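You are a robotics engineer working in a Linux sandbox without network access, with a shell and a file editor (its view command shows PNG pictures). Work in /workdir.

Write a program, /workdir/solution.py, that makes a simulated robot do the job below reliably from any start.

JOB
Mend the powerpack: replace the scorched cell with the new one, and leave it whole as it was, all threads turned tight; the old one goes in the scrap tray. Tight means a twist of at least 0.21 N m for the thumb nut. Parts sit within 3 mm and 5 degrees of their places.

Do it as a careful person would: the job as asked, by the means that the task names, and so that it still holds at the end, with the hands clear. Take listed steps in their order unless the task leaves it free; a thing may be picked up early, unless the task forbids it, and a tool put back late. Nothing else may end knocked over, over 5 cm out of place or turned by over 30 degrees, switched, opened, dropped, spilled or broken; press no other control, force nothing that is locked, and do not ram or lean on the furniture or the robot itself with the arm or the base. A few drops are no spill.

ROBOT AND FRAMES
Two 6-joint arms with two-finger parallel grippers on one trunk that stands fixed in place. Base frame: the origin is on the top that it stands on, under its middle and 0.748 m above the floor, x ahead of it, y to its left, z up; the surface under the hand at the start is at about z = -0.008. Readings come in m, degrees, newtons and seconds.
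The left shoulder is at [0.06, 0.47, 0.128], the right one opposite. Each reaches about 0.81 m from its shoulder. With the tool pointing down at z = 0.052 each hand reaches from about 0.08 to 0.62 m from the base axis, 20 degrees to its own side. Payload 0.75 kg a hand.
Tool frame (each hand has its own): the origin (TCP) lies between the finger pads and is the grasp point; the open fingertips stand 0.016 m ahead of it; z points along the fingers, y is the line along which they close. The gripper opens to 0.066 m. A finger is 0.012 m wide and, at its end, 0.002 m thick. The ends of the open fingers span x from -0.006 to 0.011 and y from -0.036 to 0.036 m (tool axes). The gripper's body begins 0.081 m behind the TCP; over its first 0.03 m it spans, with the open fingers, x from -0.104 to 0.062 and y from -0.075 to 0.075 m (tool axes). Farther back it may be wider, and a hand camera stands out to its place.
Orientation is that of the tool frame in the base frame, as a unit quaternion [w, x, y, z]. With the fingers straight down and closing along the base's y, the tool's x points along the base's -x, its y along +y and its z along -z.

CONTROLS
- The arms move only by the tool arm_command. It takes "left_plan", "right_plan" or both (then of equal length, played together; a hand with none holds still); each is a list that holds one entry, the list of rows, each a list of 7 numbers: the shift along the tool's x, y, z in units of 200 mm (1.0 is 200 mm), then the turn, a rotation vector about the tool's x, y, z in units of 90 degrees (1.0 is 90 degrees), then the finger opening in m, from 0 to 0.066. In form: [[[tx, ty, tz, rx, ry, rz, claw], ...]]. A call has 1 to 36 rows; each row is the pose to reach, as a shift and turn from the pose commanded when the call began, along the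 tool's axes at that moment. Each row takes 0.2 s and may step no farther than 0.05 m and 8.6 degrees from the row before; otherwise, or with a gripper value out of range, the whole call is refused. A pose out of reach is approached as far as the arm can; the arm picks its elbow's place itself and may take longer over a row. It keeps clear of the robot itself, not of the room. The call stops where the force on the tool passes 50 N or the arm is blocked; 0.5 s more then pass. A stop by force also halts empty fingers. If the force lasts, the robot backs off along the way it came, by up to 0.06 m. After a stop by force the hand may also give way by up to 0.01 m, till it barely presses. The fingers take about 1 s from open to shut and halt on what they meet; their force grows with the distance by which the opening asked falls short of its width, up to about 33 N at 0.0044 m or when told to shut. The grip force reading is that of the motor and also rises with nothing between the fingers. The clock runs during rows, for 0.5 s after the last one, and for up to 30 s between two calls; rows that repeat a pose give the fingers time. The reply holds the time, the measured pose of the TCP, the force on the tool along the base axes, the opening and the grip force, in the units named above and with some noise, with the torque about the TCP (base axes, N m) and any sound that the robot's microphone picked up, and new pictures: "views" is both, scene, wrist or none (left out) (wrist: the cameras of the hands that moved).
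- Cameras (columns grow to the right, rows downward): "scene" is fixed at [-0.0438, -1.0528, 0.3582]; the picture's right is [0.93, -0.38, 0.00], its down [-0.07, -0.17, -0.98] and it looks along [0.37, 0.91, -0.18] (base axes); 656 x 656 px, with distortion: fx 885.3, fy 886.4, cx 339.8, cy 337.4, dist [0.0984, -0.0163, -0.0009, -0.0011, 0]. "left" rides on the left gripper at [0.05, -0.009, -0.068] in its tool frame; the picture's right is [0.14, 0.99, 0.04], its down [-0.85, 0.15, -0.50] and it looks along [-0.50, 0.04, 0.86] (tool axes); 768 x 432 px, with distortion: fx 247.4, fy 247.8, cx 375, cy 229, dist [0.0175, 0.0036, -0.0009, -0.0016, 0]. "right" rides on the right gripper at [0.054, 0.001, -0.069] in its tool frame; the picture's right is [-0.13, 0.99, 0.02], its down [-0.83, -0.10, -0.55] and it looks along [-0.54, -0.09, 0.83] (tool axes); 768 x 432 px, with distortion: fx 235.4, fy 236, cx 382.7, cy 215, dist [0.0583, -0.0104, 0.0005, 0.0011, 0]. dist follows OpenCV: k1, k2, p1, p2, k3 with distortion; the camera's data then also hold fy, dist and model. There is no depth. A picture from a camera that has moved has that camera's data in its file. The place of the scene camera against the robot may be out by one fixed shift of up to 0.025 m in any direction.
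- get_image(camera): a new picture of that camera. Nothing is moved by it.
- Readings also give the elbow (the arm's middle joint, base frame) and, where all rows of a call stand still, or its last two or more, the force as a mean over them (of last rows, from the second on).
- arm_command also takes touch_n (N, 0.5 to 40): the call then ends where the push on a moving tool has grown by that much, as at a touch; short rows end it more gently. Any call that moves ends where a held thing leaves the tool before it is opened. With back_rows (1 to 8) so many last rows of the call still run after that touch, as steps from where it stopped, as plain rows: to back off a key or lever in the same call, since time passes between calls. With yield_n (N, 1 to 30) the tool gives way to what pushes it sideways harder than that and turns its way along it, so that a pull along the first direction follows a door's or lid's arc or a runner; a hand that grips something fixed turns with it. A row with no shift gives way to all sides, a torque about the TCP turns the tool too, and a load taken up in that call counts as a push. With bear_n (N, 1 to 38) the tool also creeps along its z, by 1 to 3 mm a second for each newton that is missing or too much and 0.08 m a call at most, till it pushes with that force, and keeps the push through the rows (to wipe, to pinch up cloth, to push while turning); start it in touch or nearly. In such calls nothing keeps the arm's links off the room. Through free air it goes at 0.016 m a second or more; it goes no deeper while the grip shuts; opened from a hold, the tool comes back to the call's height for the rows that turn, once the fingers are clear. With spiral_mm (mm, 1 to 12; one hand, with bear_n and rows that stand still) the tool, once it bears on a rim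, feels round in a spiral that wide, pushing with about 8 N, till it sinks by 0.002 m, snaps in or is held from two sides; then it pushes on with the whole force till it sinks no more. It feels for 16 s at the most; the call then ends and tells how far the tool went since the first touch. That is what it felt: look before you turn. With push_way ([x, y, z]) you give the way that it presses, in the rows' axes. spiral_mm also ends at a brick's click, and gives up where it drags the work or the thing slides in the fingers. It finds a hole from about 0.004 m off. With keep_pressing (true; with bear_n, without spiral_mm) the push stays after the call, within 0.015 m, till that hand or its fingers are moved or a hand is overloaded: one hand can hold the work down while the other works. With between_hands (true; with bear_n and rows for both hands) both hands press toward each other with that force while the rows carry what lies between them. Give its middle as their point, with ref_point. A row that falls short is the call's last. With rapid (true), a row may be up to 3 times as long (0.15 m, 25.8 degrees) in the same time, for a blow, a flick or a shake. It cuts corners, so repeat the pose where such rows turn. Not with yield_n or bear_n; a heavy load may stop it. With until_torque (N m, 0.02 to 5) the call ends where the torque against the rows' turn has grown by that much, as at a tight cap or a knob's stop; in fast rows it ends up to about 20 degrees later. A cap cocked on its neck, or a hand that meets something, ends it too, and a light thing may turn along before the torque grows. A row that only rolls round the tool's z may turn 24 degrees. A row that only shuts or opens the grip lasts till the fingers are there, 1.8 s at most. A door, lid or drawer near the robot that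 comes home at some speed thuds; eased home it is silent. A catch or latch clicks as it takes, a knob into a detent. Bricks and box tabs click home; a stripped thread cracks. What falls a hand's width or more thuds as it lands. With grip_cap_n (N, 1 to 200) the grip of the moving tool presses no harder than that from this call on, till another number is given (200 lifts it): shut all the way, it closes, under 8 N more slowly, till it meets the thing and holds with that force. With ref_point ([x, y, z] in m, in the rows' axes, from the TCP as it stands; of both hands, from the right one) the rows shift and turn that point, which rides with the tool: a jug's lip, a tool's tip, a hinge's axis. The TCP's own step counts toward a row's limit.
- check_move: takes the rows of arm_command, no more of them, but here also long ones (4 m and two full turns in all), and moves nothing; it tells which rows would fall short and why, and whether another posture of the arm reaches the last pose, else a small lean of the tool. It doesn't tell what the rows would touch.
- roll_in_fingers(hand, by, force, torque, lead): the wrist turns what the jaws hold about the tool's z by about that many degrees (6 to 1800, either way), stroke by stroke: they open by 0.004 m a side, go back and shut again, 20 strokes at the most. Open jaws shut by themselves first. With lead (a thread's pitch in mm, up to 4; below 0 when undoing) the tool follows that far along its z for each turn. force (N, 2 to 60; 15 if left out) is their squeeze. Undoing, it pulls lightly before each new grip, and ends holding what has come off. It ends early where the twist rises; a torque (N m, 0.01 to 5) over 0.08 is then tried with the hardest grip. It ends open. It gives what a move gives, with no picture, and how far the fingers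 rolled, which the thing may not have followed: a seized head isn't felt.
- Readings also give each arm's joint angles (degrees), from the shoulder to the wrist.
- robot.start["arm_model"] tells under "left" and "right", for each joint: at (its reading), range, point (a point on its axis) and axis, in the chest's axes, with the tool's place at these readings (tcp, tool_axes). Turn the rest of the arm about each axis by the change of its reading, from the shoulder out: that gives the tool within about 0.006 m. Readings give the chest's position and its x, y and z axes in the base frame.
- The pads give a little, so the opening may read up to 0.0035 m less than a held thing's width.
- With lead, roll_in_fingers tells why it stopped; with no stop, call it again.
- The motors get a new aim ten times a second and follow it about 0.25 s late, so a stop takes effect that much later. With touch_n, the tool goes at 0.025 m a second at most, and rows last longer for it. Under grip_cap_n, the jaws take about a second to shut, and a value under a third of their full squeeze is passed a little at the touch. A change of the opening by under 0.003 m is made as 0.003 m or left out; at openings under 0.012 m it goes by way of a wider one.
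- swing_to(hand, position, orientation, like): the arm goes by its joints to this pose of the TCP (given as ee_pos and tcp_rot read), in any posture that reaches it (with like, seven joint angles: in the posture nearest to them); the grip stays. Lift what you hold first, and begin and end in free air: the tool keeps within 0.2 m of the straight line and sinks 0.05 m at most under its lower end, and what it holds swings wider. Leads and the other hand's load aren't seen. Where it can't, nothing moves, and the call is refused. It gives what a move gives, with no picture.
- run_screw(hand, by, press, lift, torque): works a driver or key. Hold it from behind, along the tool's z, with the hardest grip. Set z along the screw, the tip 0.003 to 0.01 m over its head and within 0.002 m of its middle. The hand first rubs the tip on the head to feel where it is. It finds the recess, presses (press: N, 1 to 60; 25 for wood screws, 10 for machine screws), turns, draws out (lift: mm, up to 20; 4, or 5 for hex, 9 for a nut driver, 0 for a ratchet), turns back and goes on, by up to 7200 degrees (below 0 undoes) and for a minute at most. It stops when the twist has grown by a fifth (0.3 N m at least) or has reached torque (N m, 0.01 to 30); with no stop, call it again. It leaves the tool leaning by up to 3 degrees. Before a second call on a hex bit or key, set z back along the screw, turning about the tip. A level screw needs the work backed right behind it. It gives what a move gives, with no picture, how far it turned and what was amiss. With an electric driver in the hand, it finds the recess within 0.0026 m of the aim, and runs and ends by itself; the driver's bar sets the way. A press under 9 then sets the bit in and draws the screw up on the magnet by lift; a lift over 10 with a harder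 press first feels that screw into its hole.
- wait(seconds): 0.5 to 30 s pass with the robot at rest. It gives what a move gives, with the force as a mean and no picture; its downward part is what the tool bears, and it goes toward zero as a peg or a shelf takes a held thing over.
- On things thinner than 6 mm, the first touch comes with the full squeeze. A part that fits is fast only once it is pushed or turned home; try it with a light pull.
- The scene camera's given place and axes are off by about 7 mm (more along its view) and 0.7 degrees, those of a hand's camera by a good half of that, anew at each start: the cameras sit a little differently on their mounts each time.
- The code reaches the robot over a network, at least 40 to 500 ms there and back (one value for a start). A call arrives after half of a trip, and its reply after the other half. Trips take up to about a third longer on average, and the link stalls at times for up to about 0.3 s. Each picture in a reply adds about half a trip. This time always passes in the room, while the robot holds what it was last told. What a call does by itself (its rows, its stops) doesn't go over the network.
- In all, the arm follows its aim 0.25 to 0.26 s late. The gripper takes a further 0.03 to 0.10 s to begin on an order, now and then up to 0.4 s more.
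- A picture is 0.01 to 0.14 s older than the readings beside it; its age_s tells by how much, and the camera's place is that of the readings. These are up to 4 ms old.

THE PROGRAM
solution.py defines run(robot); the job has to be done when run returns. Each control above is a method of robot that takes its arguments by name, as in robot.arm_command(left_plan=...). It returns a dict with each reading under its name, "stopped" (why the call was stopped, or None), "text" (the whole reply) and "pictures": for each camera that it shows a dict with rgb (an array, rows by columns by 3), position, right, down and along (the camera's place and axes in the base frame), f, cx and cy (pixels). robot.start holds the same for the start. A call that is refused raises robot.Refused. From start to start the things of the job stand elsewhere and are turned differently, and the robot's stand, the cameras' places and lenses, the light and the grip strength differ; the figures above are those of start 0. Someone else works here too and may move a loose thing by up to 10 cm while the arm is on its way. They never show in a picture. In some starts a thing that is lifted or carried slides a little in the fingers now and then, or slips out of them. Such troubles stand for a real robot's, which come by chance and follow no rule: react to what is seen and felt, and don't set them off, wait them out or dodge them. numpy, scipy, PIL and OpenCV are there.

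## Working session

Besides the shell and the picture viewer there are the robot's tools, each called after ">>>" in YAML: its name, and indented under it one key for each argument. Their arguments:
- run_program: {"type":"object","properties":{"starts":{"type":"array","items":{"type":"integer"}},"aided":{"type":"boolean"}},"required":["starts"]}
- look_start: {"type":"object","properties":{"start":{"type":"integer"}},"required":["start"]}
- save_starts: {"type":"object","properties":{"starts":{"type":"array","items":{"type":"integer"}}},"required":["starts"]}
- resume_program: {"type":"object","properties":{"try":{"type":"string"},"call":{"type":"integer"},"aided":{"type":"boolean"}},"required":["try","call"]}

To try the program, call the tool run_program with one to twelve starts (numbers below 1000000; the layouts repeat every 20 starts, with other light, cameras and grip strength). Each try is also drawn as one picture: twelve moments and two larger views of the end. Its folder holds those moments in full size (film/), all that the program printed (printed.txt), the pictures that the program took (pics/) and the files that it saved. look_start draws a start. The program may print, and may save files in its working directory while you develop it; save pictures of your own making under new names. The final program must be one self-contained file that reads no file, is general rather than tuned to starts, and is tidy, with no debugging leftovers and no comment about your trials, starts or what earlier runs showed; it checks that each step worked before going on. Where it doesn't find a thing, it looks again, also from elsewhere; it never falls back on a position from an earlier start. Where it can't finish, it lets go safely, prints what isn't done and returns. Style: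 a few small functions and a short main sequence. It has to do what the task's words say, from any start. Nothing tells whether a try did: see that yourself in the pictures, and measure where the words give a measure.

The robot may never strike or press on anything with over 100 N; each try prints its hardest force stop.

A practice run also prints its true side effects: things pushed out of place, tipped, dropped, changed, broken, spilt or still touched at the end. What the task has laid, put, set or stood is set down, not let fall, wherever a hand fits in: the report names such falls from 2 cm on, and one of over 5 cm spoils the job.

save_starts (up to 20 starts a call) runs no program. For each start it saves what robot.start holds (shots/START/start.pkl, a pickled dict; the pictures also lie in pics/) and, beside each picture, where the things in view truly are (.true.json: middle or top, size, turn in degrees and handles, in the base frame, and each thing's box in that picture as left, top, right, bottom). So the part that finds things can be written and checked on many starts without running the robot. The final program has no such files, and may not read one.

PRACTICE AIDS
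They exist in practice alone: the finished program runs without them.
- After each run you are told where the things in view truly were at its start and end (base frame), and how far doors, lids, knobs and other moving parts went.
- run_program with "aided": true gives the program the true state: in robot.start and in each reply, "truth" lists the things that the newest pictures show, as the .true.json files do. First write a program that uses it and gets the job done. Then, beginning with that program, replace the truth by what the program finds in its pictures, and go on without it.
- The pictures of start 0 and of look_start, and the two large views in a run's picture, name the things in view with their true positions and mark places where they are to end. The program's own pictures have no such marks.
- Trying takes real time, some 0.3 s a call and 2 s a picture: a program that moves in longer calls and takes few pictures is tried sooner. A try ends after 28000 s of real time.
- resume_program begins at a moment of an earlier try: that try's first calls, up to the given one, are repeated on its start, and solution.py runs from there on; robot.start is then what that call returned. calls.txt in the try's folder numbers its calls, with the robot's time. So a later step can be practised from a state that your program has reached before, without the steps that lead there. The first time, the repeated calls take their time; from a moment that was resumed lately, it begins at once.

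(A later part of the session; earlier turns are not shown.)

```bash
cd /workdir; cat solution.py; cat dev/exp57.py; wc -l src/*.py
```

```text
import sys; sys.path[:0]=['/workdir/snap/04230414','/workdir/dev']
import tracing,exp57
def run(robot): tracing.run(robot,resume=('056_start73',11),skip=[])
import mend,tracing,numpy as np
from mend import *
def tr(a,b):
    v=a.look();t=min([t for t in v.truth if b.kind in t['name']] or [dict(centre=np.zeros(3),yaw=0,tilt=0)],key=lambda t:norm(t['centre'][:2]-b.T[:2,3]));return np.r_[np.array(t['centre'])*1e3,t['yaw'],t['tilt']]
def put_on(B,part):
    a=B.left;bar,pad,board,hood,handle=B.pack.layers;old=PINCHES['board']
    for w,sh in((22,20),(30,55)):
        try:
            PINCHES['board']=old;mend.locate(B,a,board);PINCHES['board']=Pinch(11.5,w,14,1,73,1.5,3)
            T=board.T;mend.pick_up(B,a,hold_on(board,0,-sh*np.sign(board.T[0,0])),board);print('held',w,a.gap,tr(a,board));mend.lay(B,a,T)
        except Trouble as e:print(w,e,a.gap);mend.free_hand(B,a);board.astray=False
    PINCHES['board']=old
    for b,z,lean,depth in((board,3,0,6),(pad,10,0,6),(bar,8,0,6),(bar,8,25,6),(bar,8,0,3),(B.pack.nuts[0],17,0,6),(handle,34,0,6),(hood,99,0,6)):
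        try:
            mend.locate(B,a,b);t0=tr(a,b);p=b.world((0,8*MM*(b.kind=='nut'),z*MM))
            way=max((0.025*np.array([np.cos(x),np.sin(x)]) for x in np.arange(0,6.2,.5)),key=lambda w:B.floor_room(b,flat(*w)@b.T))
            T=roomiest([down(p,a.bearing(p)+y,lean*DEG)@flat(-5*MM,0,-15.5*MM) for y in(0,.7,-.7,1.4,-1.4,2.1,-2.1)],lambda T:B.hand_room(a,T,b))
            a.claw=0;B.travel(a,a.true(a.hover(T,.03)));a.settle(T);a.dip(T,press=PRESS);h=a.hand;r=a.rests()
            a.follow([a.solve(flat(*way*k,-depth*MM)@h) for k in np.linspace(0,1,4)],0.006);F=a.reply['left_wrist_force'];h2=a.hand
            a.follow([a.hover(a.hand,.05)]);a.set_claw(OPEN)
            print(b.kind,lean,depth,r,'way',way*1e3,'hand',(h2-h)[:3,3]*1e3,'part',tr(a,b)-t0,F);b.T=flat(*way*.5)@b.T
        except Trouble as e:print(b.kind,e)
    raise tracing.Abort
mend.put_on=put_on
  102 src/10_geometry.py
  226 src/20_shapes.py
  228 src/30_vision.py
  243 src/40_arm.py
   66 src/45_calib.py
  211 src/50_bench.py
  133 src/55_survey.py
  305 src/60_skills.py
  115 src/70_job.py
 1629 total
```

>>> resume_program:
  try: "056_start73"
  call: 318
  aided: true

```text
start 73: the program crashed; ended at 1014 s after 0 calls; force stops 0; side effects: none; picture: runs/057_start73/film.png
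truly, at the start (base frame, m): powerpack base middle [0.128, 0.121, 0.053], turned -102.0 degrees; cell middle [0.145, -0.073, 0.022], turned 95.0 degrees; pack hood middle [0.128, 0.121, 0.048], turned -102.0 degrees; carrying handle middle [0.128, 0.121, 0.111], turned -102.0 degrees; thumb nut middle [0.145, 0.203, 0.11], turned -102.0 degrees; thumb nut middle [0.111, 0.04, 0.11], turned -102.0 degrees; pack scrap top [0.412, -0.201, -0.005], turned -74.0 degrees; leaflet middle [0.456, 0.143, 0.123], turned -94.0 degrees; scrap tray middle [0.412, -0.201, 0.006], turned -74.0 degrees
truly, at the end (base frame, m): powerpack base middle [0.125, 0.121, 0.053], turned -102.0 degrees; cell middle [0.138, 0.179, 0.032], turned -102.0 degrees; cell middle [0.133, 0.155, 0.032], turned -102.0 degrees; cell middle [0.128, 0.132, 0.032], turned -102.0 degrees; cell middle [0.123, 0.109, 0.032], turned -102.0 degrees; cell middle [0.118, 0.086, 0.032], turned -102.0 degrees; cell middle [0.113, 0.063, 0.032], turned 80.0 degrees; contact bar middle [0.236, -0.003, -0.005], turned -60.0 degrees; spacer pad middle [0.255, 0.1, -0.004], turned -60.0 degrees; charging board middle [0.238, 0.237, -0.002], turned -30.0 degrees; pack hood middle [0.299, 0.411, 0.038], turned 30.0 degrees; carrying handle middle [0.358, 0.519, 0.008], turned 30.0 degrees; thumb nut middle [0.478, 0.489, 0.0], turned 67.0 degrees; thumb nut middle [0.417, 0.489, 0.0], turned 64.0 degrees; scorched cell middle [0.418, -0.197, 0.026], turned -146.0 degrees; pack scrap top [0.412, -0.201, -0.005], turned -74.0 degrees
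Traceback (most recent call last):
  File "solution.py", line 3, in run
    def run(robot): tracing.run(robot,resume=('056_start73',11),skip=[])
                    ~~~~~~~~~~~^^^^^^^^^^^^^^^^^^^^^^^^^^^^^^^^^^^^^^^^^
  File "/workdir/snap/04230414/tracing.py", line 109, in run
    try:mend.run(R)
        ~~~~~~~~^^^
  File "/workdir/snap/04230414/mend.py", line 1625, in run
    while steps and attempt(bench, *steps[0]):
                    ~~~~~~~^^^^^^^^^^^^^^^^^^
  File "/workdir/snap/04230414/tracing.py", line 103, in attempt
    log('=== STEP',k[0],step.__name__,*map(fmt,a),f't{R.t:.0f} cpu{time.process_time():.0f}');return att(bench,step,*a)
                                                                                                     ~~~^^^^^^^^^^^^^^^
  File "/workdir/snap/04230414/mend.py", line 1606, in attempt
    step(bench, *parts)
    ~~~~^^^^^^^^^^^^^^^
  File "/workdir/dev/exp57.py", line 9, in put_on
    PINCHES['board']=old;mend.locate(B,a,board);PINCHES['board']=Pinch(11.5,w,14,1,73,1.5,3)
                         ~~~~~~~~~~~^^^^^^^^^^^
  File "/workdir/snap/04230414/tracing.py", line 23, in g
    try:r=f(*a,**k)
          ~^^^^^^^^
  File "/workdir/snap/04230414/mend.py", line 1181, in locate
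    views = [bench.view(arm, top, yaw_of(bench.access(arm, hold_on(body, arm.lean), body, last)[1]))]
                                         ~~~~~~~~~~~~^^^^^^^^^^^^^^^^^^^^^^^^^^^^^^^^^^^^^^^^^^
  File "/workdir/snap/04230414/mend.py", line 1004, in access
    gap = self.hand_room(arm, option @ hold, part, *skip)
  File "/workdir/snap/04230414/mend.py", line 996, in hand_room
    return min(spare, self.room(points, *skip).min())
                      ~~~~~~~~~^^^^^^^^^^^^^^^
  File "/workdir/snap/04230414/mend.py", line 984, in room
    + [thing.distance(points) for thing in self.others(*skip) + self.fixtures], axis=0)
       ~~~~~~~~~~~~~~^^^^^^^^
  File "/workdir/snap/04230414/mend.py", line 267, in distance
    return self.size * np.min([norm(points - points.clip(*box), axis=-1) for box in self.boxes], axis=0)
                                                                                    ^^^^^^^^^^
AttributeError: 'Body' object has no attribute 'boxes'
```

```bash
cd /workdir; cat src/10_geometry.py src/20_shapes.py
```

```text
"""Mend the powerpack: strip it down, swap the scorched cell and build it up again.

Things are found by fitting edge models to the hand cameras' pictures. Each arm
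is first calibrated on the pack, as its readings are some degrees off.
Poses are 4x4 matrices in metres; shapes are given in millimetres.
"""
from collections import namedtuple
from copy import copy
from functools import cached_property
from itertools import product

import cv2
import numpy as np
from numpy.linalg import inv, norm
from scipy.ndimage import distance_transform_edt, grey_opening, map_coordinates
from scipy.optimize import least_squares
from scipy.spatial import ConvexHull
from scipy.spatial.transform import Rotation

MM = 0.001
DEG = np.pi / 180
OPEN = 0.066
CHANCE = np.random.default_rng(0)


class Trouble(Exception):
    """A step did not work out."""


class Stopped(Trouble):
    """A motion was cut short."""


# ---------------------------------------------------------------- geometry

def pose(place=(0, 0, 0), turn=(0, 0, 0)):
    T = np.eye(4)
    T[:3, :3] = cv2.Rodrigues(np.array(turn, float))[0]
    T[:3, 3] = place
    return T


def flat(x=0.0, y=0.0, z=0.0, yaw=0.0):
    return pose((x, y, z), (0, 0, yaw))


def down(place, yaw=0.0, lean=0.0):
    """A hand that points down, its camera facing along yaw, leaning that way."""
    return flat(*place, yaw) @ pose(turn=(0, np.pi - lean, 0))


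def twist(T):
    return np.r_[T[:3, 3], Rotation.from_matrix(T[:3, :3]).as_rotvec()]


def carry(T, points):
    return np.asarray(points) @ T[:3, :3].T + T[:3, 3]


def lattice(*axes):
    return np.stack(np.meshgrid(*axes, indexing="ij"), -1).reshape(-1, len(axes))


def unit(v):
    return v / np.maximum(norm(v, axis=-1, keepdims=True), 1e-12)


def wrap(angle, period=2 * np.pi):
    return (angle + period / 2) % period - period / 2


def yaw_of(T):
    return np.arctan2(T[1, 0], T[0, 0])


def tilt_of(T):
    return np.arccos(np.clip(T[2, 2], -1, 1))


def level(T, z=None):
    return flat(T[0, 3], T[1, 3], T[2, 3] if z is None else z, yaw_of(T))


def apart(A, B):
    return norm(A[:2, 3] - B[:2, 3])


def gap_between(A, B):
    """The shift and turn from A to B in base axes."""
    return np.r_[B[:3, 3] - A[:3, 3], Rotation.from_matrix(B[:3, :3] @ A[:3, :3].T).as_rotvec()]


def stride(A, B):
    """How far two poses lie apart on the table, a turn counting as at the end of the pack."""
    return norm(gap_between(A, B) * (1, 1, 0, 0, 0, 0.1))


def between(A, B, share):
    step = twist(inv(A) @ B) * share
    return A @ pose(step[:3], step[3:])


# ---------------------------------------------------------------- shapes

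def ring(radius, x=0.0, y=0.0, corners=24):
    a = (np.arange(corners) + 0.5) * 2 * np.pi / corners
    return np.c_[x + radius * np.cos(a), y + radius * np.sin(a)]


def rect(length, width, x=0.0, y=0.0):
    return np.array([(1, 1), (-1, 1), (-1, -1), (1, -1)]) * (length / 2, width / 2) + (x, y)


def prism(outline, foot, top, rounding=0.0, creases=False):
    """A convex solid: its planes, and its edges (ends, both faces' normals, crease flag, radius)."""
    n = len(outline)
    low, high = (np.c_[outline, np.full(n, z)] * MM for z in (foot, top))
    up = np.tile((0, 0, 1.0), (n, 1))
    side = unit(np.cross(np.roll(low, -1, 0) - low, up))
    planes = np.r_[np.c_[side, (side * low).sum(1)], [(0, 0, 1, top * MM), (0, 0, -1, -foot * MM)]]
    planes[:, 3] -= 0.3 * rounding * MM
    flag, radius = np.full(n, creases), np.full(n, rounding * MM)
    return planes, np.r_[np.c_[high, np.roll(high, -1, 0), up, side, flag, radius],
                         np.c_[low, np.roll(low, -1, 0), -up, side, flag, radius],
                         np.c_[low, high, side, np.roll(side, 1, 0), flag & (n <= 8), radius * (n == 4)]]


def mark(outline, z, facing=1.0):
    """An outline on a face, such as the rim of a hole."""
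    points = np.c_[outline, np.full(len(outline), z)] * MM
    normal = np.tile((0, 0, facing), (len(outline), 1))
    return None, np.c_[points, np.roll(points, -1, 0), normal, normal, np.tile((1, 0), (len(outline), 1))]


def hull(points):
    """A convex solid whose edges are not looked for."""
    points = np.array(points) * MM
    planes = np.unique(ConvexHull(points).equations.round(7), axis=0)
    return planes * (1, 1, 1, -1), np.c_[points, points, np.zeros((len(points), 8))]


def fingers(gap):
    """The fingers' bulk, with the outline of their tips as the hand's camera sees it."""
    bulk = ([(11, -1, 15.5), (-1, -1, 15.5), (11.5, 2.5, 15.5), (-1, 2.5, 15.5), (20, 20, -25),
             (20, 2.5, -25), (-32, 7, -75), (-32, 45, -75), (20, 45, -75), (20, 7, -75)],
            [(20, 6, -22), (20, 22, -22), (27, 42, -36), (27, 8, -36), (30, 48, -75), (30, 7, -75),
             (-8, 48, -75), (-8, 10, -22)])
    lines = (((8.9, 0, 14.3), (-1.1, 0, 14.3)), ((-1.1, 0, 14.3), (-14.6, 3.6, -25)),
             ((8.9, 1.1, 14.3), (13.5, 10.7, -8)))
    both = [lambda p, side=side: (np.array(p) + (0, gap / 2 / MM, 0)) * (1, side, 1) for side in (1, -1)]
    edges = [np.r_[put(line).ravel() * MM, 1, 0, 0, 1, 0, 0, 1, 0] for put in both for line in lines]
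    return [hull(put(points)) for put in both for points in bulk], [(None, np.array(edges))]


def holes(z):
    return [mark(ring(3.4, x), z) for x in STUDS]


def moved(pieces, x=0.0, z=0.0):
    shift = np.array([x, 0, z]) * MM
    return [(None if planes is None else np.c_[planes[:, :3], planes[:, 3] + planes[:, :3] @ shift],
             edges + np.r_[shift, shift, np.zeros(8)]) for planes, edges in pieces]


ENDS = (1, -1)
STUDS = (88.0, -88.0)
STUD_TOP = 129.5
SEATS = (np.arange(6) - 2.5) * 25
SHAPES = {
    "base": [prism(rect(220, 72), 0, 10, 0.7)] + [prism(ring(2.45, x), 10, 129.2) for x in STUDS]
            + [prism(ring(11.3, x), 10, 28) for x in SEATS],
    "bar": [prism(rect(196, 36), 0, 8, 0.6, True), mark(rect(140, 8.1), 8)] + holes(8),
    "pad": [prism(rect(196, 36), 0, 10, 0.6, True)] + holes(10),
    "board": [prism(rect(196, 40), 0, 3, 1.3)] + [prism(ring(7, x), 3, 13, 0, True) for x in STUDS] + holes(13)
             + [prism(rect(16, 30, 55 * e), 3, 12.2, 0.4, True) for e in ENDS]
             + [prism(rect(14, 22, 20 * e), 3, 10.1, 0.3) for e in ENDS],
    "hood": [prism(rect(212, 56), 0, 99, 0.7, True)] + holes(99),
    "handle": [prism(rect(85, 24), 22.4, 34, 3.1)] + [prism(rect(11.6, 24, 48.4 * e), 0, 34, 3) for e in ENDS]
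              + [prism(rect(50, 24, 79 * e), 0, 8, 1.2) for e in ENDS] + holes(8),
    "nut": [prism(ring(14.5, corners=8), 4, 17, 0, True), prism(ring(7.4), 0, 4, 0, True), mark(ring(3.2), 17)],
    "cell": [prism(ring(9), 0.5, 63, 0.7), mark(ring(7.25), 64), mark(ring(3.8), 64.8)],
    "stud": [prism(ring(2.9), 0, 11.8)],
    "tray": [(None, prism(rect(135, 96), 0, 29)[1])]
            + [hull(lattice(xs, ys, (0, 29)) * (e, e, 1))
               for e in ENDS for xs, ys in (((64, 67), (-48, 48)), ((-67, 67), (45, 48)))],
    "mast": [prism(ring(48), -10, 50), prism(ring(30), 50, 120)]
            + [prism(rect(100, 70, 65 - 0.8 * z), z, z + 50) for z in range(120, 450, 50)],
    "arm's foot": [prism(rect(320, 215, -50), -10, 15), prism(ring(75), 15, 80), prism(ring(50), 80, 300)],
}
SHAPES["old cell"] = SHAPES["cell"]
ON_PACK = dict(SHAPES, nut=[prism(ring(13.9), 4, 17), mark(ring(3.2), 17)])

# A thing is pinched at a height where it has a width, the fingers opening wider by the clearance.
# A plate may be pinched anywhere within its play, and also edgewise, at a height where it has a thickness.
Pinch = namedtuple("Pinch", "height width clearance symmetry play edge thickness", defaults=(1, 0, 0, 0))
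PINCHES = {
    "bar": Pinch(8.5, 36, 16, 1, 65, 4, 8), "pad": Pinch(10, 36, 16, 1, 65, 5, 10),
    "board": Pinch(5.5, 40, 16, 1, 73, 1.5, 3), "handle": Pinch(23, 24, 18, 1, 46, 28, 11.6),
    "hood": Pinch(76, 56, 14, 1, 40), "pack": Pinch(90, 56, 14), "nut": Pinch(10.5, 27, 9, 8),
    "cell": Pinch(44, 18, 22, 18), "old cell": Pinch(44, 18, 22, 18),
}


class Body:
    """A rigid thing: convex solids and edges, a pose, a size factor and its home (x, z) on the pack."""

    support = 0.35  # the share of its edges that a picture has to show
    floor = -1.0  # the height of the table under it
    free = 0.0  # how far a nut is sure to turn before it bears
    astray = False  # whether it has left the place where it was last seen or put

    def __init__(self, kind, T=np.eye(4), size=1.0, pieces=None, home=None):
        self.kind, self.T, self.size, self.home = kind, T, size, home
        self.shape(pieces or SHAPES[kind])

    def shape(self, pieces):
        self.pieces = pieces
        self.solids = [planes for planes, _ in pieces if planes is not None]
        self.boxes = [(edges[:, :3].min(0), edges[:, :3].max(0)) for planes, edges in pieces if planes is not None]
        self.edges = np.vstack([edges for _, edges in pieces])

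    def filling(self, counts=(7, 2, 3), margin=-6 * MM):
        """A lattice that fills its bounding box, in its own frame."""
        corners = self.edges[:, :3]
        return lattice(*map(np.linspace, corners.min(0) - margin, corners.max(0) + margin, counts))

    @property
    def pinch(self):
        return PINCHES[self.kind]

    @property
    def middle(self):
        return self.world(self.filling().mean(0))

    def foot(self, T):
        """The height of its lowest point at that pose."""
        return carry(T, self.edges[:, :3] * self.size)[:, 2].min()

    def likelihood(self, others):
        """Things sink neither into the table nor into each other, and only a nut is as likely overturned as not."""
        sunk = max(self.floor - 4 * MM - self.foot(self.T), 0)
        inside = sum((other.distance(self.world(self.filling())) == 0).mean() for other in others)
        socket = 0.34 * (self.kind == "cell" and tilt_of(self.T) < 10 * DEG)
        return np.exp(-sunk / 0.03 - 2 * max(inside - socket, 0) - 0.1 * tilt_of(self.T) * (self.kind != "nut"))

    def tumbles(self, T):
        """The pose rolled over in steps, and lying squarely on the table; the nut also faces all ways."""
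        centre = pose(self.filling().mean(0) * self.size)
        turns = np.radians(lattice((0, 90, 180, 270), range(0, 180, 22) if self.kind == "nut" else [0]))
        lying = [level(T @ centre) @ flat(yaw=yaw) @ pose(turn=(roll, 0, 0)) @ inv(centre) for roll, yaw in turns]
        rolled = [T @ centre @ pose(turn=(roll * DEG, 0, 0)) @ inv(centre) for roll in range(0, 360, 30)]
        return rolled + [flat(z=self.floor - self.foot(guess)) @ guess for guess in lying]

    def patches(self):
        """Kinds of colour, each with the points that show it."""
        return [(self.kind, self.filling())]

    def local(self, points):
        return carry(inv(self.T), points) / self.size

    def world(self, points):
        return carry(self.T, np.asarray(points) * self.size)

    def distance(self, points):
        """How near each point comes to the boxes round its pieces."""
        points = self.local(points)
        return self.size * np.min([norm(points - points.clip(*box), axis=-1) for box in self.boxes], axis=0)

    def hides(self, eye, points):
        """Which of the points lie behind this body as seen from the eye."""
        eye = self.local(eye)
        rays = self.local(points) - eye
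        hidden = np.zeros(len(points), bool)
        for planes in self.solids:
            slope = rays @ planes[:, :3].T + 1e-15
            meets = (planes[:, 3] - 0.3 * MM - planes[:, :3] @ eye) / slope
            hidden |= np.where(slope < 0, meets, 0).max(1) < np.where(slope > 0, meets, 1).min(1)
        return hidden

    def outline(self, eye, spacing):
        """Points and directions, in its own frame, along the edges that face the eye."""
        eye, edges = self.local(eye), self.edges
        sight, one, two = eye - edges[:, :3], edges[:, 6:9], edges[:, 9:12]
        facing = sum((sight * normal).sum(1) > 0 for normal in (one, two))
        rim = unit(np.cross(sight, edges[:, 3:6] - edges[:, :3]))
        outward = unit(np.where(facing[:, None] == 1, rim * (rim * (one + two)).sum(1, keepdims=True), one + two))
        ends = edges[:, :6] + np.tile(edges[:, 13:] * (outward - one - two), 2)
        first, last = np.hsplit(ends[(facing == 1) | (facing * edges[:, 12] > 0)], 2)
        lengths = norm(unit(first - eye) - unit(last - eye), axis=1)
        starts = np.r_[0, np.cumsum(lengths)]
        along = np.arange(spacing / 2, starts[-1], spacing)
        k = np.searchsorted(starts, along) - 1
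        spans = last[k] - first[k]
        return first[k] + spans * ((along - starts[k]) / lengths[k])[:, None], unit(spans)


class Pack(Body):
    """The base together with the parts that sit on it at present."""

    def __init__(self):
        super().__init__("pack", pieces=SHAPES["base"])
        self.cells = [Body("cell", home=(x, 10)) for x in SEATS]
        self.layers = [Body(kind, home=(0, z))
                       for kind, z in (("bar", 75), ("pad", 83), ("board", 93), ("hood", 10), ("handle", 109))]
        self.nuts = [Body("nut", home=(x, 117)) for x in STUDS]
        self.stack(self.cells + self.layers + self.nuts)

    def stack(self, parts):
        self.parts, self.support = parts, 0.52 if self.layers[0] in parts else 0.42
        self.shape(SHAPES["base"] + [piece for part in parts for piece in moved(ON_PACK[part.kind], *part.home)])

    def patches(self):
        covers = [k for k, part in enumerate(self.parts) if part in self.layers[:4]]
        return [(part.kind, part.filling() + np.insert(part.home, 1, 0) * MM) for part in self.parts[covers[-1]:]] \
            if covers else [("base", Body("base", pieces=SHAPES["base"][:1]).filling())]

    def seat(self, part):
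        x, z = np.array(part.home) * MM * self.size
        return self.T @ flat(x, 0, z)

    def seats(self, part):
        """Whether the part lies in its seat; a nut may ride on the top of its stud."""
        gap = gap_between(self.seat(part), part.T)
        in_line = part.pinch.symmetry > 1 or abs(wrap(gap[5], np.pi)) < 4 * DEG
        low = gap[2] < (12 if part in self.nuts else 5) * MM
        return in_line and low and norm(gap[:2]) < 5 * MM and tilt_of(part.T) < 12 * DEG
```

```bash
cd /workdir; cat src/30_vision.py src/40_arm.py
```

```text
# ---------------------------------------------------------------- vision

STANDING = np.array([20 * MM, 20 * MM, 3 * MM, 0.5 * DEG, 0.5 * DEG, 20 * DEG])
UNCALIBRATED = np.repeat([20 * MM, 6 * DEG], 3)
TUMBLED = np.repeat([20 * MM, 20 * DEG], 3)

COLOURS = {  # hue and its spread in degrees, least saturation, range of brightness against the table
    "hood": (18, 25, 0.35, 0.2, 9), "tray": (0, 30, 0.35, 0.3, 9),
    "bar": (355, 25, 0.3, 0.3, 9), "pad": (52, 25, 0.3, 0.3, 9), "board": (222, 30, 0.4, 0.3, 9),
    "cell": (155, 35, 0.25, 0.15, 1.2), "old cell": (20, 40, 0.12, 0, 0.8), "handle": (0, 180, 0, 0, 0.6),
    "base": (0, 180, 0, 0, 0.7), "nut": (0, 180, 0, 0.7, 9),
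}


class View:
    """One picture with its camera's pose, the table's colour in it and the bodies that block its sight."""

    def __init__(self, picture, T=None):
        self.picture, self.T, self.table, self.blinds, self.masks = picture, T, None, [], {}
        self.rgb = cv2.GaussianBlur(picture["rgb"].astype(np.float32), (0, 0), 0.7)
        self.known = np.zeros(self.rgb.shape[:2], np.uint8)
        self.dist = np.array(picture.get("dist", np.zeros(5)), float)
        self.focal = np.array([picture["f"], picture.get("fy", picture["f"])])
        self.centre = np.array([picture["cx"], picture["cy"]])

    @property
    def eye(self):
        return self.T[:3, 3]

    def project(self, points):
        seen = (points - self.eye) @ self.T[:3, :3]
        depth = np.maximum(seen[..., 2], 1e-4)
        x, y = seen[..., 0] / depth, seen[..., 1] / depth
        k1, k2, p1, p2, _ = self.dist
        r = np.minimum(x * x + y * y, 3.5)
        grow = 1 + k1 * r + k2 * r * r + 2 * np.clip(p1 * y + p2 * x, -0.1, 0.1)
        return np.stack([x * grow + p2 * r, y * grow + p1 * r], -1) * self.focal + self.centre

    def read(self, image, points):
        return sample(image, self.project(points))

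    def shows(self, points, bodies=()):
        pixels = self.project(points)
        shown = ((pixels > 4) & (pixels < np.array(self.rgb.shape[1::-1]) - 5)).all(-1)
        for body in self.blinds + list(bodies):
            shown[shown] = ~body.hides(self.eye, points[shown])
        return shown

    def account_for(self, bodies):
        """Mark the edges that belong to these bodies, so that they count little toward another."""
        self.known[:] = 0
        for body in bodies:
            points = body.world(body.outline(self.eye, 3 / self.focal[0])[0])
            for pixel in self.project(points[self.shows(points, bodies)]).round().astype(int):
                cv2.circle(self.known, pixel.tolist(), 3, 1, -1)

    def edges_near(self, body, others, reach):
        """The body's edge points in sight, their normals, and the places and strengths of edges along these."""
        points, ways = body.outline(self.eye, 3 / self.focal[0])
        shown = self.shows(body.world(points), [body, *others])
        points, ways = points[shown], ways[shown]
        pixels = self.project(body.world(points))
        tangent = unit(self.project(body.world(points + 1e-4 * ways)) - pixels)
        normal = tangent[:, ::-1] * (1, -1)
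        steps = np.arange(-reach - 2, reach + 3.0)
        grid = pixels[:, None] + steps[:, None] * normal[:, None]
        profile = sum(sample(self.rgb, grid + k * tangent[:, None]) for k in (-1.5, 0, 1.5)) / 3
        slope = norm(profile[:, 2:] - profile[:, :-2], axis=2)
        contrast = norm(np.log((profile[:, 3:-1] + 30) / (profile[:, 1:-3] + 30)), axis=2)
        a, b, c = slope[:, :-2], slope[:, 1:-1], slope[:, 2:]
        peak = (b > a) & (b >= c)
        offsets = steps[2:-2] + np.where(peak, (a - c) / np.minimum(a - 2 * b + c, -1e-6) / 2, 0)
        strengths = peak * np.clip(5 * contrast - 0.2, 0, 1) * (1 - 0.7 * sample(self.known, grid[:, 2:-2]))
        return points, normal, (pixels * normal).sum(1)[:, None] + offsets, strengths

    def pulls(self, body, spread, points, normal, places, strengths):
        """A row for each edge point: how it moves with the body's pose, its miss and its weight."""
        nudged = body.world(points) + 1e-5 * np.r_[np.zeros((1, 3)), body.T[:3, :3].T][:, None]
        across = (self.project(nudged) * normal).sum(-1)
        slopes, misses = (across[1:] - across[0]).T / 1e-5, places - across[0][:, None]
        weights = strengths * np.exp(-(misses / spread) ** 2 / 2)
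        best = np.arange(len(points)), weights.argmax(1)
        return np.c_[np.c_[slopes, np.cross(points * body.size, slopes), misses[best]] / (2 * spread), weights[best]]

    @cached_property
    def bare(self):
        """The mask of the bare table top."""
        tint = np.log((cv2.GaussianBlur(self.rgb, (0, 0), 0.8) + 5) / (self.table + 5))
        alike = (tint.std(2) < 0.045) & (tint.mean(2) > -0.8)
        return cv2.morphologyEx(alike.astype(np.float32), cv2.MORPH_OPEN, np.ones((5, 5)))

    def coloured(self, kind):
        if kind not in self.masks:
            hue, spread, saturation, darkest, brightest = COLOURS[kind]
            hsv = cv2.cvtColor(self.rgb, cv2.COLOR_RGB2HSV)
            brightness = np.cbrt(((self.rgb + 5) / (self.table + 5)).prod(2))
            mask = ((np.abs(wrap(hsv[..., 0] - hue, 360)) <= spread) & (hsv[..., 1] >= saturation)
                    & (brightness > darkest) & (brightness < brightest))
            self.masks[kind] = np.pad((mask * (1 - self.bare))[1:-1, 1:-1], 1)
        return self.masks[kind]

    def colour_share(self, body, others=()):
        """How much of the body shows its colours; a body that is mostly hidden gets little."""
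        shares = []
        for kind, points in body.patches():
            shown = self.shows(body.world(points), others)
            hits = self.read(self.coloured(kind), body.world(points))
            shares.append(hits[shown].sum() / max(shown.sum(), len(shown) / 2))
        return np.mean(shares)

    def probes(self, body):
        """Groups of the body's points, each with the mask on which it should lie."""
        groups = [(self.coloured(kind), points) for kind, points in body.patches()]
        groups += [(1 - self.bare, body.filling()),
                   ((1 - groups[0][0] + 2 * self.bare) / 3, body.filling((5, 2, 2), 6 * MM))]
        return [(cv2.GaussianBlur(mask, (0, 0), 2) + 0.02, points) for mask, points in groups]


def fit(views, body, others, slack):
    """Draw the body's edges onto the pictures'; returns the share of them that found support."""
    first, prior = body.T, np.diag(slack ** -2.0)
    for reach in (9, 5, 3, 2):
        edges = [view.edges_near(body, others, reach) for view in views]
        for spread in reach * np.array([0.6, 0.5, 0.4, 0.35]):
            pulls = np.vstack([view.pulls(body, spread, *near) for view, near in zip(views, edges)])
            sums = pulls[:, :6].T @ (pulls[:, :7] * pulls[:, 7:])
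            step = np.linalg.solve(sums[:, :6] + prior, sums[:, 6] - prior @ twist(inv(first) @ body.T))
            body.T = body.T @ pose(step[:3], step[3:])
    return pulls[:, 7].sum() / (len(pulls) + 4 * len(views)) * (len(pulls) >= 10)


def wrong_way_up(views, cell):
    """Whether a sound cell's pose has its ends mixed up: its foot is green like its sleeve, its cap is not."""
    doubt = 0.0
    for view, end in product(views, ENDS):
        points = cell.world(np.insert(ring(3), 2, 32 + 32 * end, axis=1) * MM)
        facing = max(end * unit(view.eye - points[0]) @ cell.T[:3, 2] - 0.2, 0)
        doubt += end * facing * view.shows(points) @ (view.read(view.coloured("cell"), points) - 0.5)
    return doubt > 0


def match(views, body, guesses, others, slack, by_colour=False, strict=True):
    """Fit from each guess and move the body to the best outcome. Returns its score, 0 if none will do."""
    outcomes = [(0.0, body.T)]
    for k, guess in enumerate(guesses):
        body.T = guess
        edges = fit(views, body, others, slack) + 0.02 * (k == 0)
        if edges > body.support * strict and not (by_colour and body.kind == "cell" and wrong_way_up(views, body)):
            if by_colour:
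                colours = max(view.colour_share(body, others) for view in views)
                edges *= colours ** 0.3 * (colours > 0.25) * body.likelihood(others)
            outcomes.append((edges, body.T))
    score, body.T = max(outcomes, key=lambda outcome: outcome[0])
    return score


def search(views, body, others, radius, slack):
    """The likeliest poses near the body's last place: trial poses climb onto its colours."""
    centre, tumbled = body.filling().mean(0), slack is TUMBLED
    probes = {view: view.probes(body) for view in views}

    def score(trials):
        turns = Rotation.from_euler("xyz", trials[:, 3:]).inv().as_matrix() * body.size
        return sum(np.prod([sample(mask, view.project((points - centre) @ turns + trials[:, None, :3])).mean(1)
                            for mask, points in probes[view]], axis=0) for view in views)

    span = np.arange(-radius, radius, 0.01)
    heights = np.arange(0, 0.13, 0.018) if tumbled else np.linspace(-0.7, 0.7, 3) * slack[2]
    seeds = lattice(span, span, heights) + body.middle
    seeds = seeds[sum(view.shows(seeds) * view.read(probes[view][0][0], seeds) for view in views) > 0.4 * len(views)]
    trials = np.c_[CHANCE.choice(np.r_[seeds, [body.middle]], 1600), CHANCE.uniform(0, 7, (1600, 3)) * (tumbled, 0, 1)]
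    trials = trials[np.argsort(-score(trials))[:400]]
    scores, strides = score(trials), (0.015, 0.015, 0.01 * tumbled, 0.5 * tumbled, 0.15 * tumbled, 0.4)
    for share in np.geomspace(1, 0.05, 40):
        tried = trials + CHANCE.normal(size=trials.shape) * strides * share
        new = score(tried)
        trials[new > scores], scores = tried[new > scores], np.maximum(new, scores)
    found = []
    while len(found) < 3 and scores.max() > 0.02:
        best = trials[scores.argmax()]
        scores[norm(trials[:, :3] - best[:3], axis=1) < 0.025] = 0
        if all(other.distance(best[:3]) > MM for other in others):
            found.append(pose(best[:3], Rotation.from_euler("xyz", best[3:]).as_rotvec()) @ pose(-centre * body.size))
    return found


def find(views, body, others=(), radius=0.15, slack=STANDING, hints=()):
    """Seek the body at its last place and round it, then round the best outcome; returns the score."""
    last, vary = body.T, body.tumbles if slack is TUMBLED else around
    for view in views:
        view.account_for(others)
    places = [last, *hints, *search(views, body, others, radius, slack)]
    scores = [0, match(views, body, [guess for T in places for guess in vary(T)], others, slack, True, strict=False)]
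    reach = 0.8 * body.edges[:, 0].max()  # long edges say nothing of the place along them
    while scores[-1] > scores[-2] + 0.03:
        nudges = [flat(x) for x in np.arange(-reach, reach, 6 * MM)]
        nudges += [pose(*np.split(step, 2)) for step in CHANCE.normal(size=(12, 6)) * slack / 4]
        guesses = vary(body.T) + [body.T @ nudge for nudge in nudges]
        scores.append(match(views, body, guesses, others, slack, True, strict=False))
    score = match(views, body, [body.T], others, slack, True)
    body.T = body.T @ flat(yaw=np.pi * (body.T[:3, 0] @ last[:3, 0] < 0)) if score else last
    return score


def find_tumbled(views, body, others, radius, hints):
    """Seek a part that may stand as it did or lie in any other way."""
    standing = copy(body)
    standing.T = level(body.T, body.floor)
    find(views, standing, others, radius)
    return find(views, body, others, radius, TUMBLED, [standing.T, *hints])


def sample(image, pixels):
    grid = np.resize(np.clip(pixels, -9, 9999).astype(np.float32), (pixels.size // 200 + 1, 100, 2))
    values = cv2.remap(image, grid, None, cv2.INTER_LINEAR, borderMode=cv2.BORDER_REPLICATE)
    return np.resize(values, pixels.shape[:-1] + image.shape[2:])


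def camera_pose(picture):
    axes = np.array([picture["right"], picture["down"], picture["along"]], float).T
    return pose(picture["position"], Rotation.from_matrix(axes).as_rotvec())


def around(T, spread=4 * MM):
    """The pose and four neighbours of it, as first guesses."""
    return [T] + [T @ flat(x * spread, y * spread) for x, y in product(ENDS, ENDS)]


# ---------------------------------------------------------------- arms

JOINTS = [0, 1, 3, 4, 5, 6]
SHOULDER, ROLL = np.eye(6)[[1, 5]]
NEAR, REACH = 0.25, 0.585  # of the wrist from the shoulder; any nearer, and the elbow swings out behind the table
PRESS = 1.35 * DEG
STIFFNESS = 200.0  # of the shoulder and the elbow, in N m a radian
PAYLOAD = 7.0
SHAKE = np.array([0.7, 0.0, -1.2, 1.2, 1.5, 1.4]) * DEG


class Arm:
    """One arm: its kinematics, its calibration and its motions, in true poses."""

    def __init__(self, robot, side, lean):
        self.robot, self.side, self.lean, start = robot, side, lean, robot.start
        model, chest = start["arm_model"][side], np.array(start["chest position"])
        self.zero = np.radians(model["at"])[JOINTS]
        self.limits = np.radians(model["range"])[JOINTS]
        self.limits[4, 0] = 8 * DEG  # the wrist cannot pass through its stretched pose
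        self.points = np.array(model["point"])[JOINTS] + chest
        self.axes = unit(np.array(model["axis"])[JOINTS])
        self.tool = pose(model["tcp"] + chest, Rotation.from_matrix(np.array(model["tool_axes"]).T).as_rotvec())
        self.points[5], self.axes[5] = self.tool[:3, 3], self.tool[:3, 2] * np.sign(self.axes[5] @ self.tool[:3, 2])
        self.shoulder = self.points[1]
        self.inward = -np.sign(self.shoulder[1])
        self.errors, self.table_colour = np.zeros(15), None
        self.mount = inv(self.read_pose(start)) @ camera_pose(start["pictures"][side])
        self.claw, self.span, self.load, self.grip = OPEN, 0.0, None, None
        self.note(start)
        self.aim = self.q

    def forward(self, q):
        """The tool's pose as the motors read it, and its Jacobian."""
        T, axes, points = np.eye(4), [], []
        for axis, point, angle in zip(self.axes, self.points, q - self.zero):
            axes.append(T[:3, :3] @ axis)
            points.append(carry(T, point))
            hinge = pose(turn=axis * angle)
            hinge[:3, 3] = point - hinge[:3, :3] @ point
            T = T @ hinge
        T = T @ self.tool
        return T, np.c_[np.cross(axes, T[:3, 3] - points), axes].T

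    def true(self, q):
        return pose(self.errors[6:9]) @ self.forward(q + self.errors[:6])[0]

    def camera(self, q):
        return self.true(q) @ pose(self.errors[9:12], self.errors[12:15]) @ self.mount

    def bearing(self, place):
        return np.arctan2(place[1] - self.shoulder[1], place[0] - self.shoulder[0])

    def out(self, turn, radius, z):
        """The place at that radius from the shoulder, turned from ahead toward the other arm."""
        return np.r_[self.shoulder[:2] + radius * np.array([np.cos(turn), self.inward * np.sin(turn)]), z]

    def wrist(self, T):
        """The way from the shoulder to the wrist."""
        return carry(T, (0, 0, -0.2)) - self.shoulder

    def within(self, T, z, radius=REACH):
        """The pose at that height, with the wrist drawn in to the radius, or as the arm's length demands."""
        T = flat(z=z - T[2, 3]) @ T
        wrist = self.wrist(T)
        span = max(NEAR, min(norm(wrist[:2]), radius, np.sqrt(REACH ** 2 - wrist[2] ** 2)))
        return flat(*(unit(wrist[:2]) * span - wrist[:2])) @ T

    def joints(self, T, margin=2 * DEG):
        """The joint readings that put the hand truly at T, or None."""
        goal, bearing = pose(-self.errors[6:9]) @ T, self.bearing(T[:3, 3])
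        roll = wrap(bearing - np.arctan2(-T[0, 1], T[1, 1]))
        q = np.array([self.inward * bearing, 0.3, 1.2, 0, 1.5, self.inward * roll])
        for _ in range(16):
            now, jacobian = self.forward(q)
            miss = gap_between(now, goal)
            if np.abs(miss).max() < 1e-5:
                q -= self.errors[:6]
                return q if (np.abs(q - self.limits.mean(1)) < np.ptp(self.limits, axis=1) / 2 - margin).all() else None
            step = np.linalg.solve(jacobian.T @ jacobian + 1e-7 * np.eye(6), jacobian.T @ miss)
            q += step * min(1, 0.6 / np.abs(step).max())
        return None

    def solve(self, T):
        q = self.joints(T)
        if q is None:
            raise Trouble(f"the {self.side} hand cannot reach {T[:3, 3].round(3)}")
        return q

    def read_pose(self, reply):
        w, x, y, z = reply[self.side + "_tcp_rot"]
        return pose(reply[self.side + "_ee_pos"], Rotation.from_quat([x, y, z, w]).as_rotvec())

    def note(self, reply):
        """Take in the readings; the tool's place sharpens the coarse joint angles."""
        q = np.radians(reply[self.side + "_joint angles"])[JOINTS]
        now, jacobian = self.forward(q)
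        trust = np.repeat([10.0, 1.2], 3)
        self.q = q + np.linalg.lstsq(np.r_[jacobian * trust[:, None], np.eye(6)],
                                     np.r_[gap_between(now, self.read_pose(reply)) * trust, np.zeros(6)], rcond=None)[0]
        self.reply, self.gap = reply, reply[self.side + "_finger_gap"]

    @property
    def hand(self):
        return self.true(self.q)

    def play(self, aims, claws=None, **options):
        """Command the joint aims, one a row."""
        claws = np.clip(claws or [self.claw] * len(aims), 0, OPEN).tolist()
        self.claw = claws[-1]
        for first in range(0, len(aims), 36):
            batch, origin = aims[first:first + 36], inv(self.forward(self.aim)[0])
            steps = [twist(origin @ self.forward(q)[0]) / np.repeat([0.2, np.pi / 2], 3) for q in batch]
            plan = [[step.tolist() + [claw] for step, claw in zip(steps, claws[first:])]]
            self.note(self.robot.arm_command(**{self.side + "_plan": plan}, **options))
            self.aim = batch[-1]
            why = self.reply["stopped"] or "out of reach" * ("out of reach" in self.reply["text"])
            if why:
                self.anchor()
                raise Stopped(why)

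    def anchor(self):
        """Command the present pose in absolute terms, since rows only give steps."""
        self.aim, T = self.q, self.forward(self.q)[0]
        x, y, z, w = Rotation.from_matrix(T[:3, :3]).as_quat().tolist()
        self.note(self.robot.swing_to(hand=self.side, position=T[:3, 3].tolist(), orientation=[w, x, y, z]))

    def set_claw(self, opening):
        self.play([self.poised()] * 3, [self.claw, opening, opening])

    def holds(self):
        """Whether the fingers are shut on something as wide as the span that they went for."""
        return self.claw == 0 and abs(self.gap + MM - self.span) < min(3.5 * MM, self.span / 2)

    def lead(self, q, ways=0.0):
        """How far the aims lie off joints that move these ways, by their sag and their friction."""
        radius = norm(self.forward(q)[0][:2, 3] - self.shoulder[:2])
        return np.radians(np.array([0, 0.33 - 3.5 * radius, -0.5, 0.06, 0.1, 0])
                          + np.array([0.13, 0.3 + 1.65 * radius, 0.5, 0.15, 0.25, 0.1]) * ways)

    def poised(self):
        """The aim that leaves every joint in the middle of its friction."""
        return self.q + self.lead(self.q)

    def steady(self, bear=0.0):
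        """The present aim, but for the shoulder: it bears down by a share of its friction."""
        return self.aim + SHOULDER * (self.q + self.lead(self.q, bear) - self.aim)

    def rests(self):
        """Whether something bears the hand up."""
        return self.aim[1] - self.steady(1)[1] > 0.75 * DEG

    def follow(self, path, pace=0.03):
        """Go along joint waypoints, easing in and out; pace is about the metres a row."""
        path = np.vstack([np.linspace(a, b, 8) for a, b in zip([self.q, *path], path)])
        steps = np.array([self.forward(a)[1] @ (b - a) for a, b in zip(path, path[1:])])
        marks = np.r_[0, np.cumsum(np.maximum(norm(steps[:, :3], axis=1), 0.32 * norm(steps[:, 3:], axis=1)) + 1e-9)]
        speeds = []
        while sum(speeds) < marks[-1]:
            speeds.insert(len(speeds) // 2, min(pace, 0.003 * (len(speeds) + 1)))
        along = np.cumsum(speeds) / sum(speeds) * marks[-1]
        lead, last, aims = np.clip(self.aim - self.q, self.lead(self.q, -1), self.lead(self.q, 1)), self.q, []
        for q in np.array([np.interp(along, marks, column) for column in path.T]).T:
            lead = lead + (self.lead(q, np.sign(q - last)) - lead) * np.minimum(0.6, np.abs(q - last) / (0.4 * DEG))
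            aims.append(q + lead)
            last = q
        self.play(aims + aims[-1:])

    def slide(self, T):
        """Go slowly and in a straight line."""
        count = int(norm(self.hand[:3, 3] - T[:3, 3]) / 0.02) + 1
        self.follow([self.solve(between(self.hand, T, k / count)) for k in range(1, count + 1)], 0.008)

    def haul(self, T):
        """Drag a heavy thing to T, bearing part of its weight; the aim runs ahead by what the hand falls short."""
        ahead = np.zeros(6)
        for _ in range(4):
            shares = np.linspace(0, 1, int(stride(self.hand, T) / 0.007) + 3)
            path = [self.solve(between(self.hand, T, share)) for share in shares]
            ways = np.sign(path[-1] - path[0])
            self.play([q + self.lead(q, ways) + PAYLOAD * self.forward(q)[1][2] / STIFFNESS + ahead for q in path])
            if stride(self.hand, T) < 0.004:
                return
            miss = np.clip(gap_between(self.hand, T), *np.outer(ENDS[::-1], (0.012, 0.012, 0, 0, 0, 0.1)))
            ahead += np.linalg.solve(self.forward(self.q)[1], miss)

    def look(self):
        view = View(self.robot.get_image(camera=self.side)["pictures"][self.side])
        view.q, view.gap = self.q, self.gap
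        if self.load:
            self.load.T = self.hand @ self.grip
        return self.place(view)

    def place(self, view):
        """Give the view its pose by the present calibration."""
        view.T, view.table = self.camera(view.q), self.table_colour
        view.blinds = [Body("fingers", self.true(view.q), pieces=fingers(view.gap)[0])]
        return view

    def hover(self, goal, height):
        """The goal's joints with only the shoulder raised."""
        return self.solve(goal) - SHOULDER * height / norm(goal[:2, 3] - self.shoulder[:2])

    def landing(self, goal, point):
        """The joints at which the shoulder alone brings the hand's point to its goal's height."""
        q = self.q.copy()
        for _ in range(3):
            now = carry(self.true(q), point)
            q[1] += (now[2] - carry(goal, point)[2]) / norm(now[:2] - self.shoulder[:2])
        return q

    def settle(self, goal, point=(0, 0, 0), tolerance=0.5 * MM, tries=6):
        """Shake the sticky joints into place, so that lowering the shoulder alone leads to the goal."""
        target, lead, middle = self.solve(goal), self.lead(self.q), self.poised()
        for attempt in range(tries):
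            q = self.landing(goal, point)
            now, jacobian = self.true(q), self.forward(q + self.errors[:6])[1]
            jacobian[:3] += np.cross(jacobian[3:].T, now[:3, :3] @ point).T
            miss = gap_between(now @ pose(point), goal @ pose(point))
            if norm(miss[3:5]) > 0.9 * DEG and attempt < tries - 3 or norm(miss[:2]) > 3 * MM:
                wanted, moving = target, SHAKE != 0
            else:
                wanted = q + np.r_[0, 0, 0, np.linalg.solve(jacobian[[0, 1, 5], 3:], miss[[0, 1, 5]])]
                moving = np.abs(wanted - q) * (0, 0, 0, 0.2, 0.2, 0.1) > tolerance
            if not moving.any():
                return
            middle = np.where(moving, wanted + lead, middle)
            self.play([middle + moving * SHAKE * (-1) ** k * (1 - k / 9) for k in range(10)])
            lead += moving * 0.3 * (wanted - self.q)

    def dip(self, goal, point=(0, 0, 0), press=-0.5 * DEG):
        """Lower the shoulder alone to the goal's height, or till the hand rests; press is an angle beyond."""
        start = self.steady()
        end = self.steady(1) + self.landing(goal, point) - self.q + press * SHOULDER
        for _ in range(4):
            self.play([*np.linspace(start, end, int(abs(end[1] - start[1]) / (0.4 * DEG)) + 2), end])
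            missing = self.landing(goal, point) - self.q
            if missing[1] < 0.1 * DEG or self.rests():
                return
            start, end = end, end + missing
```

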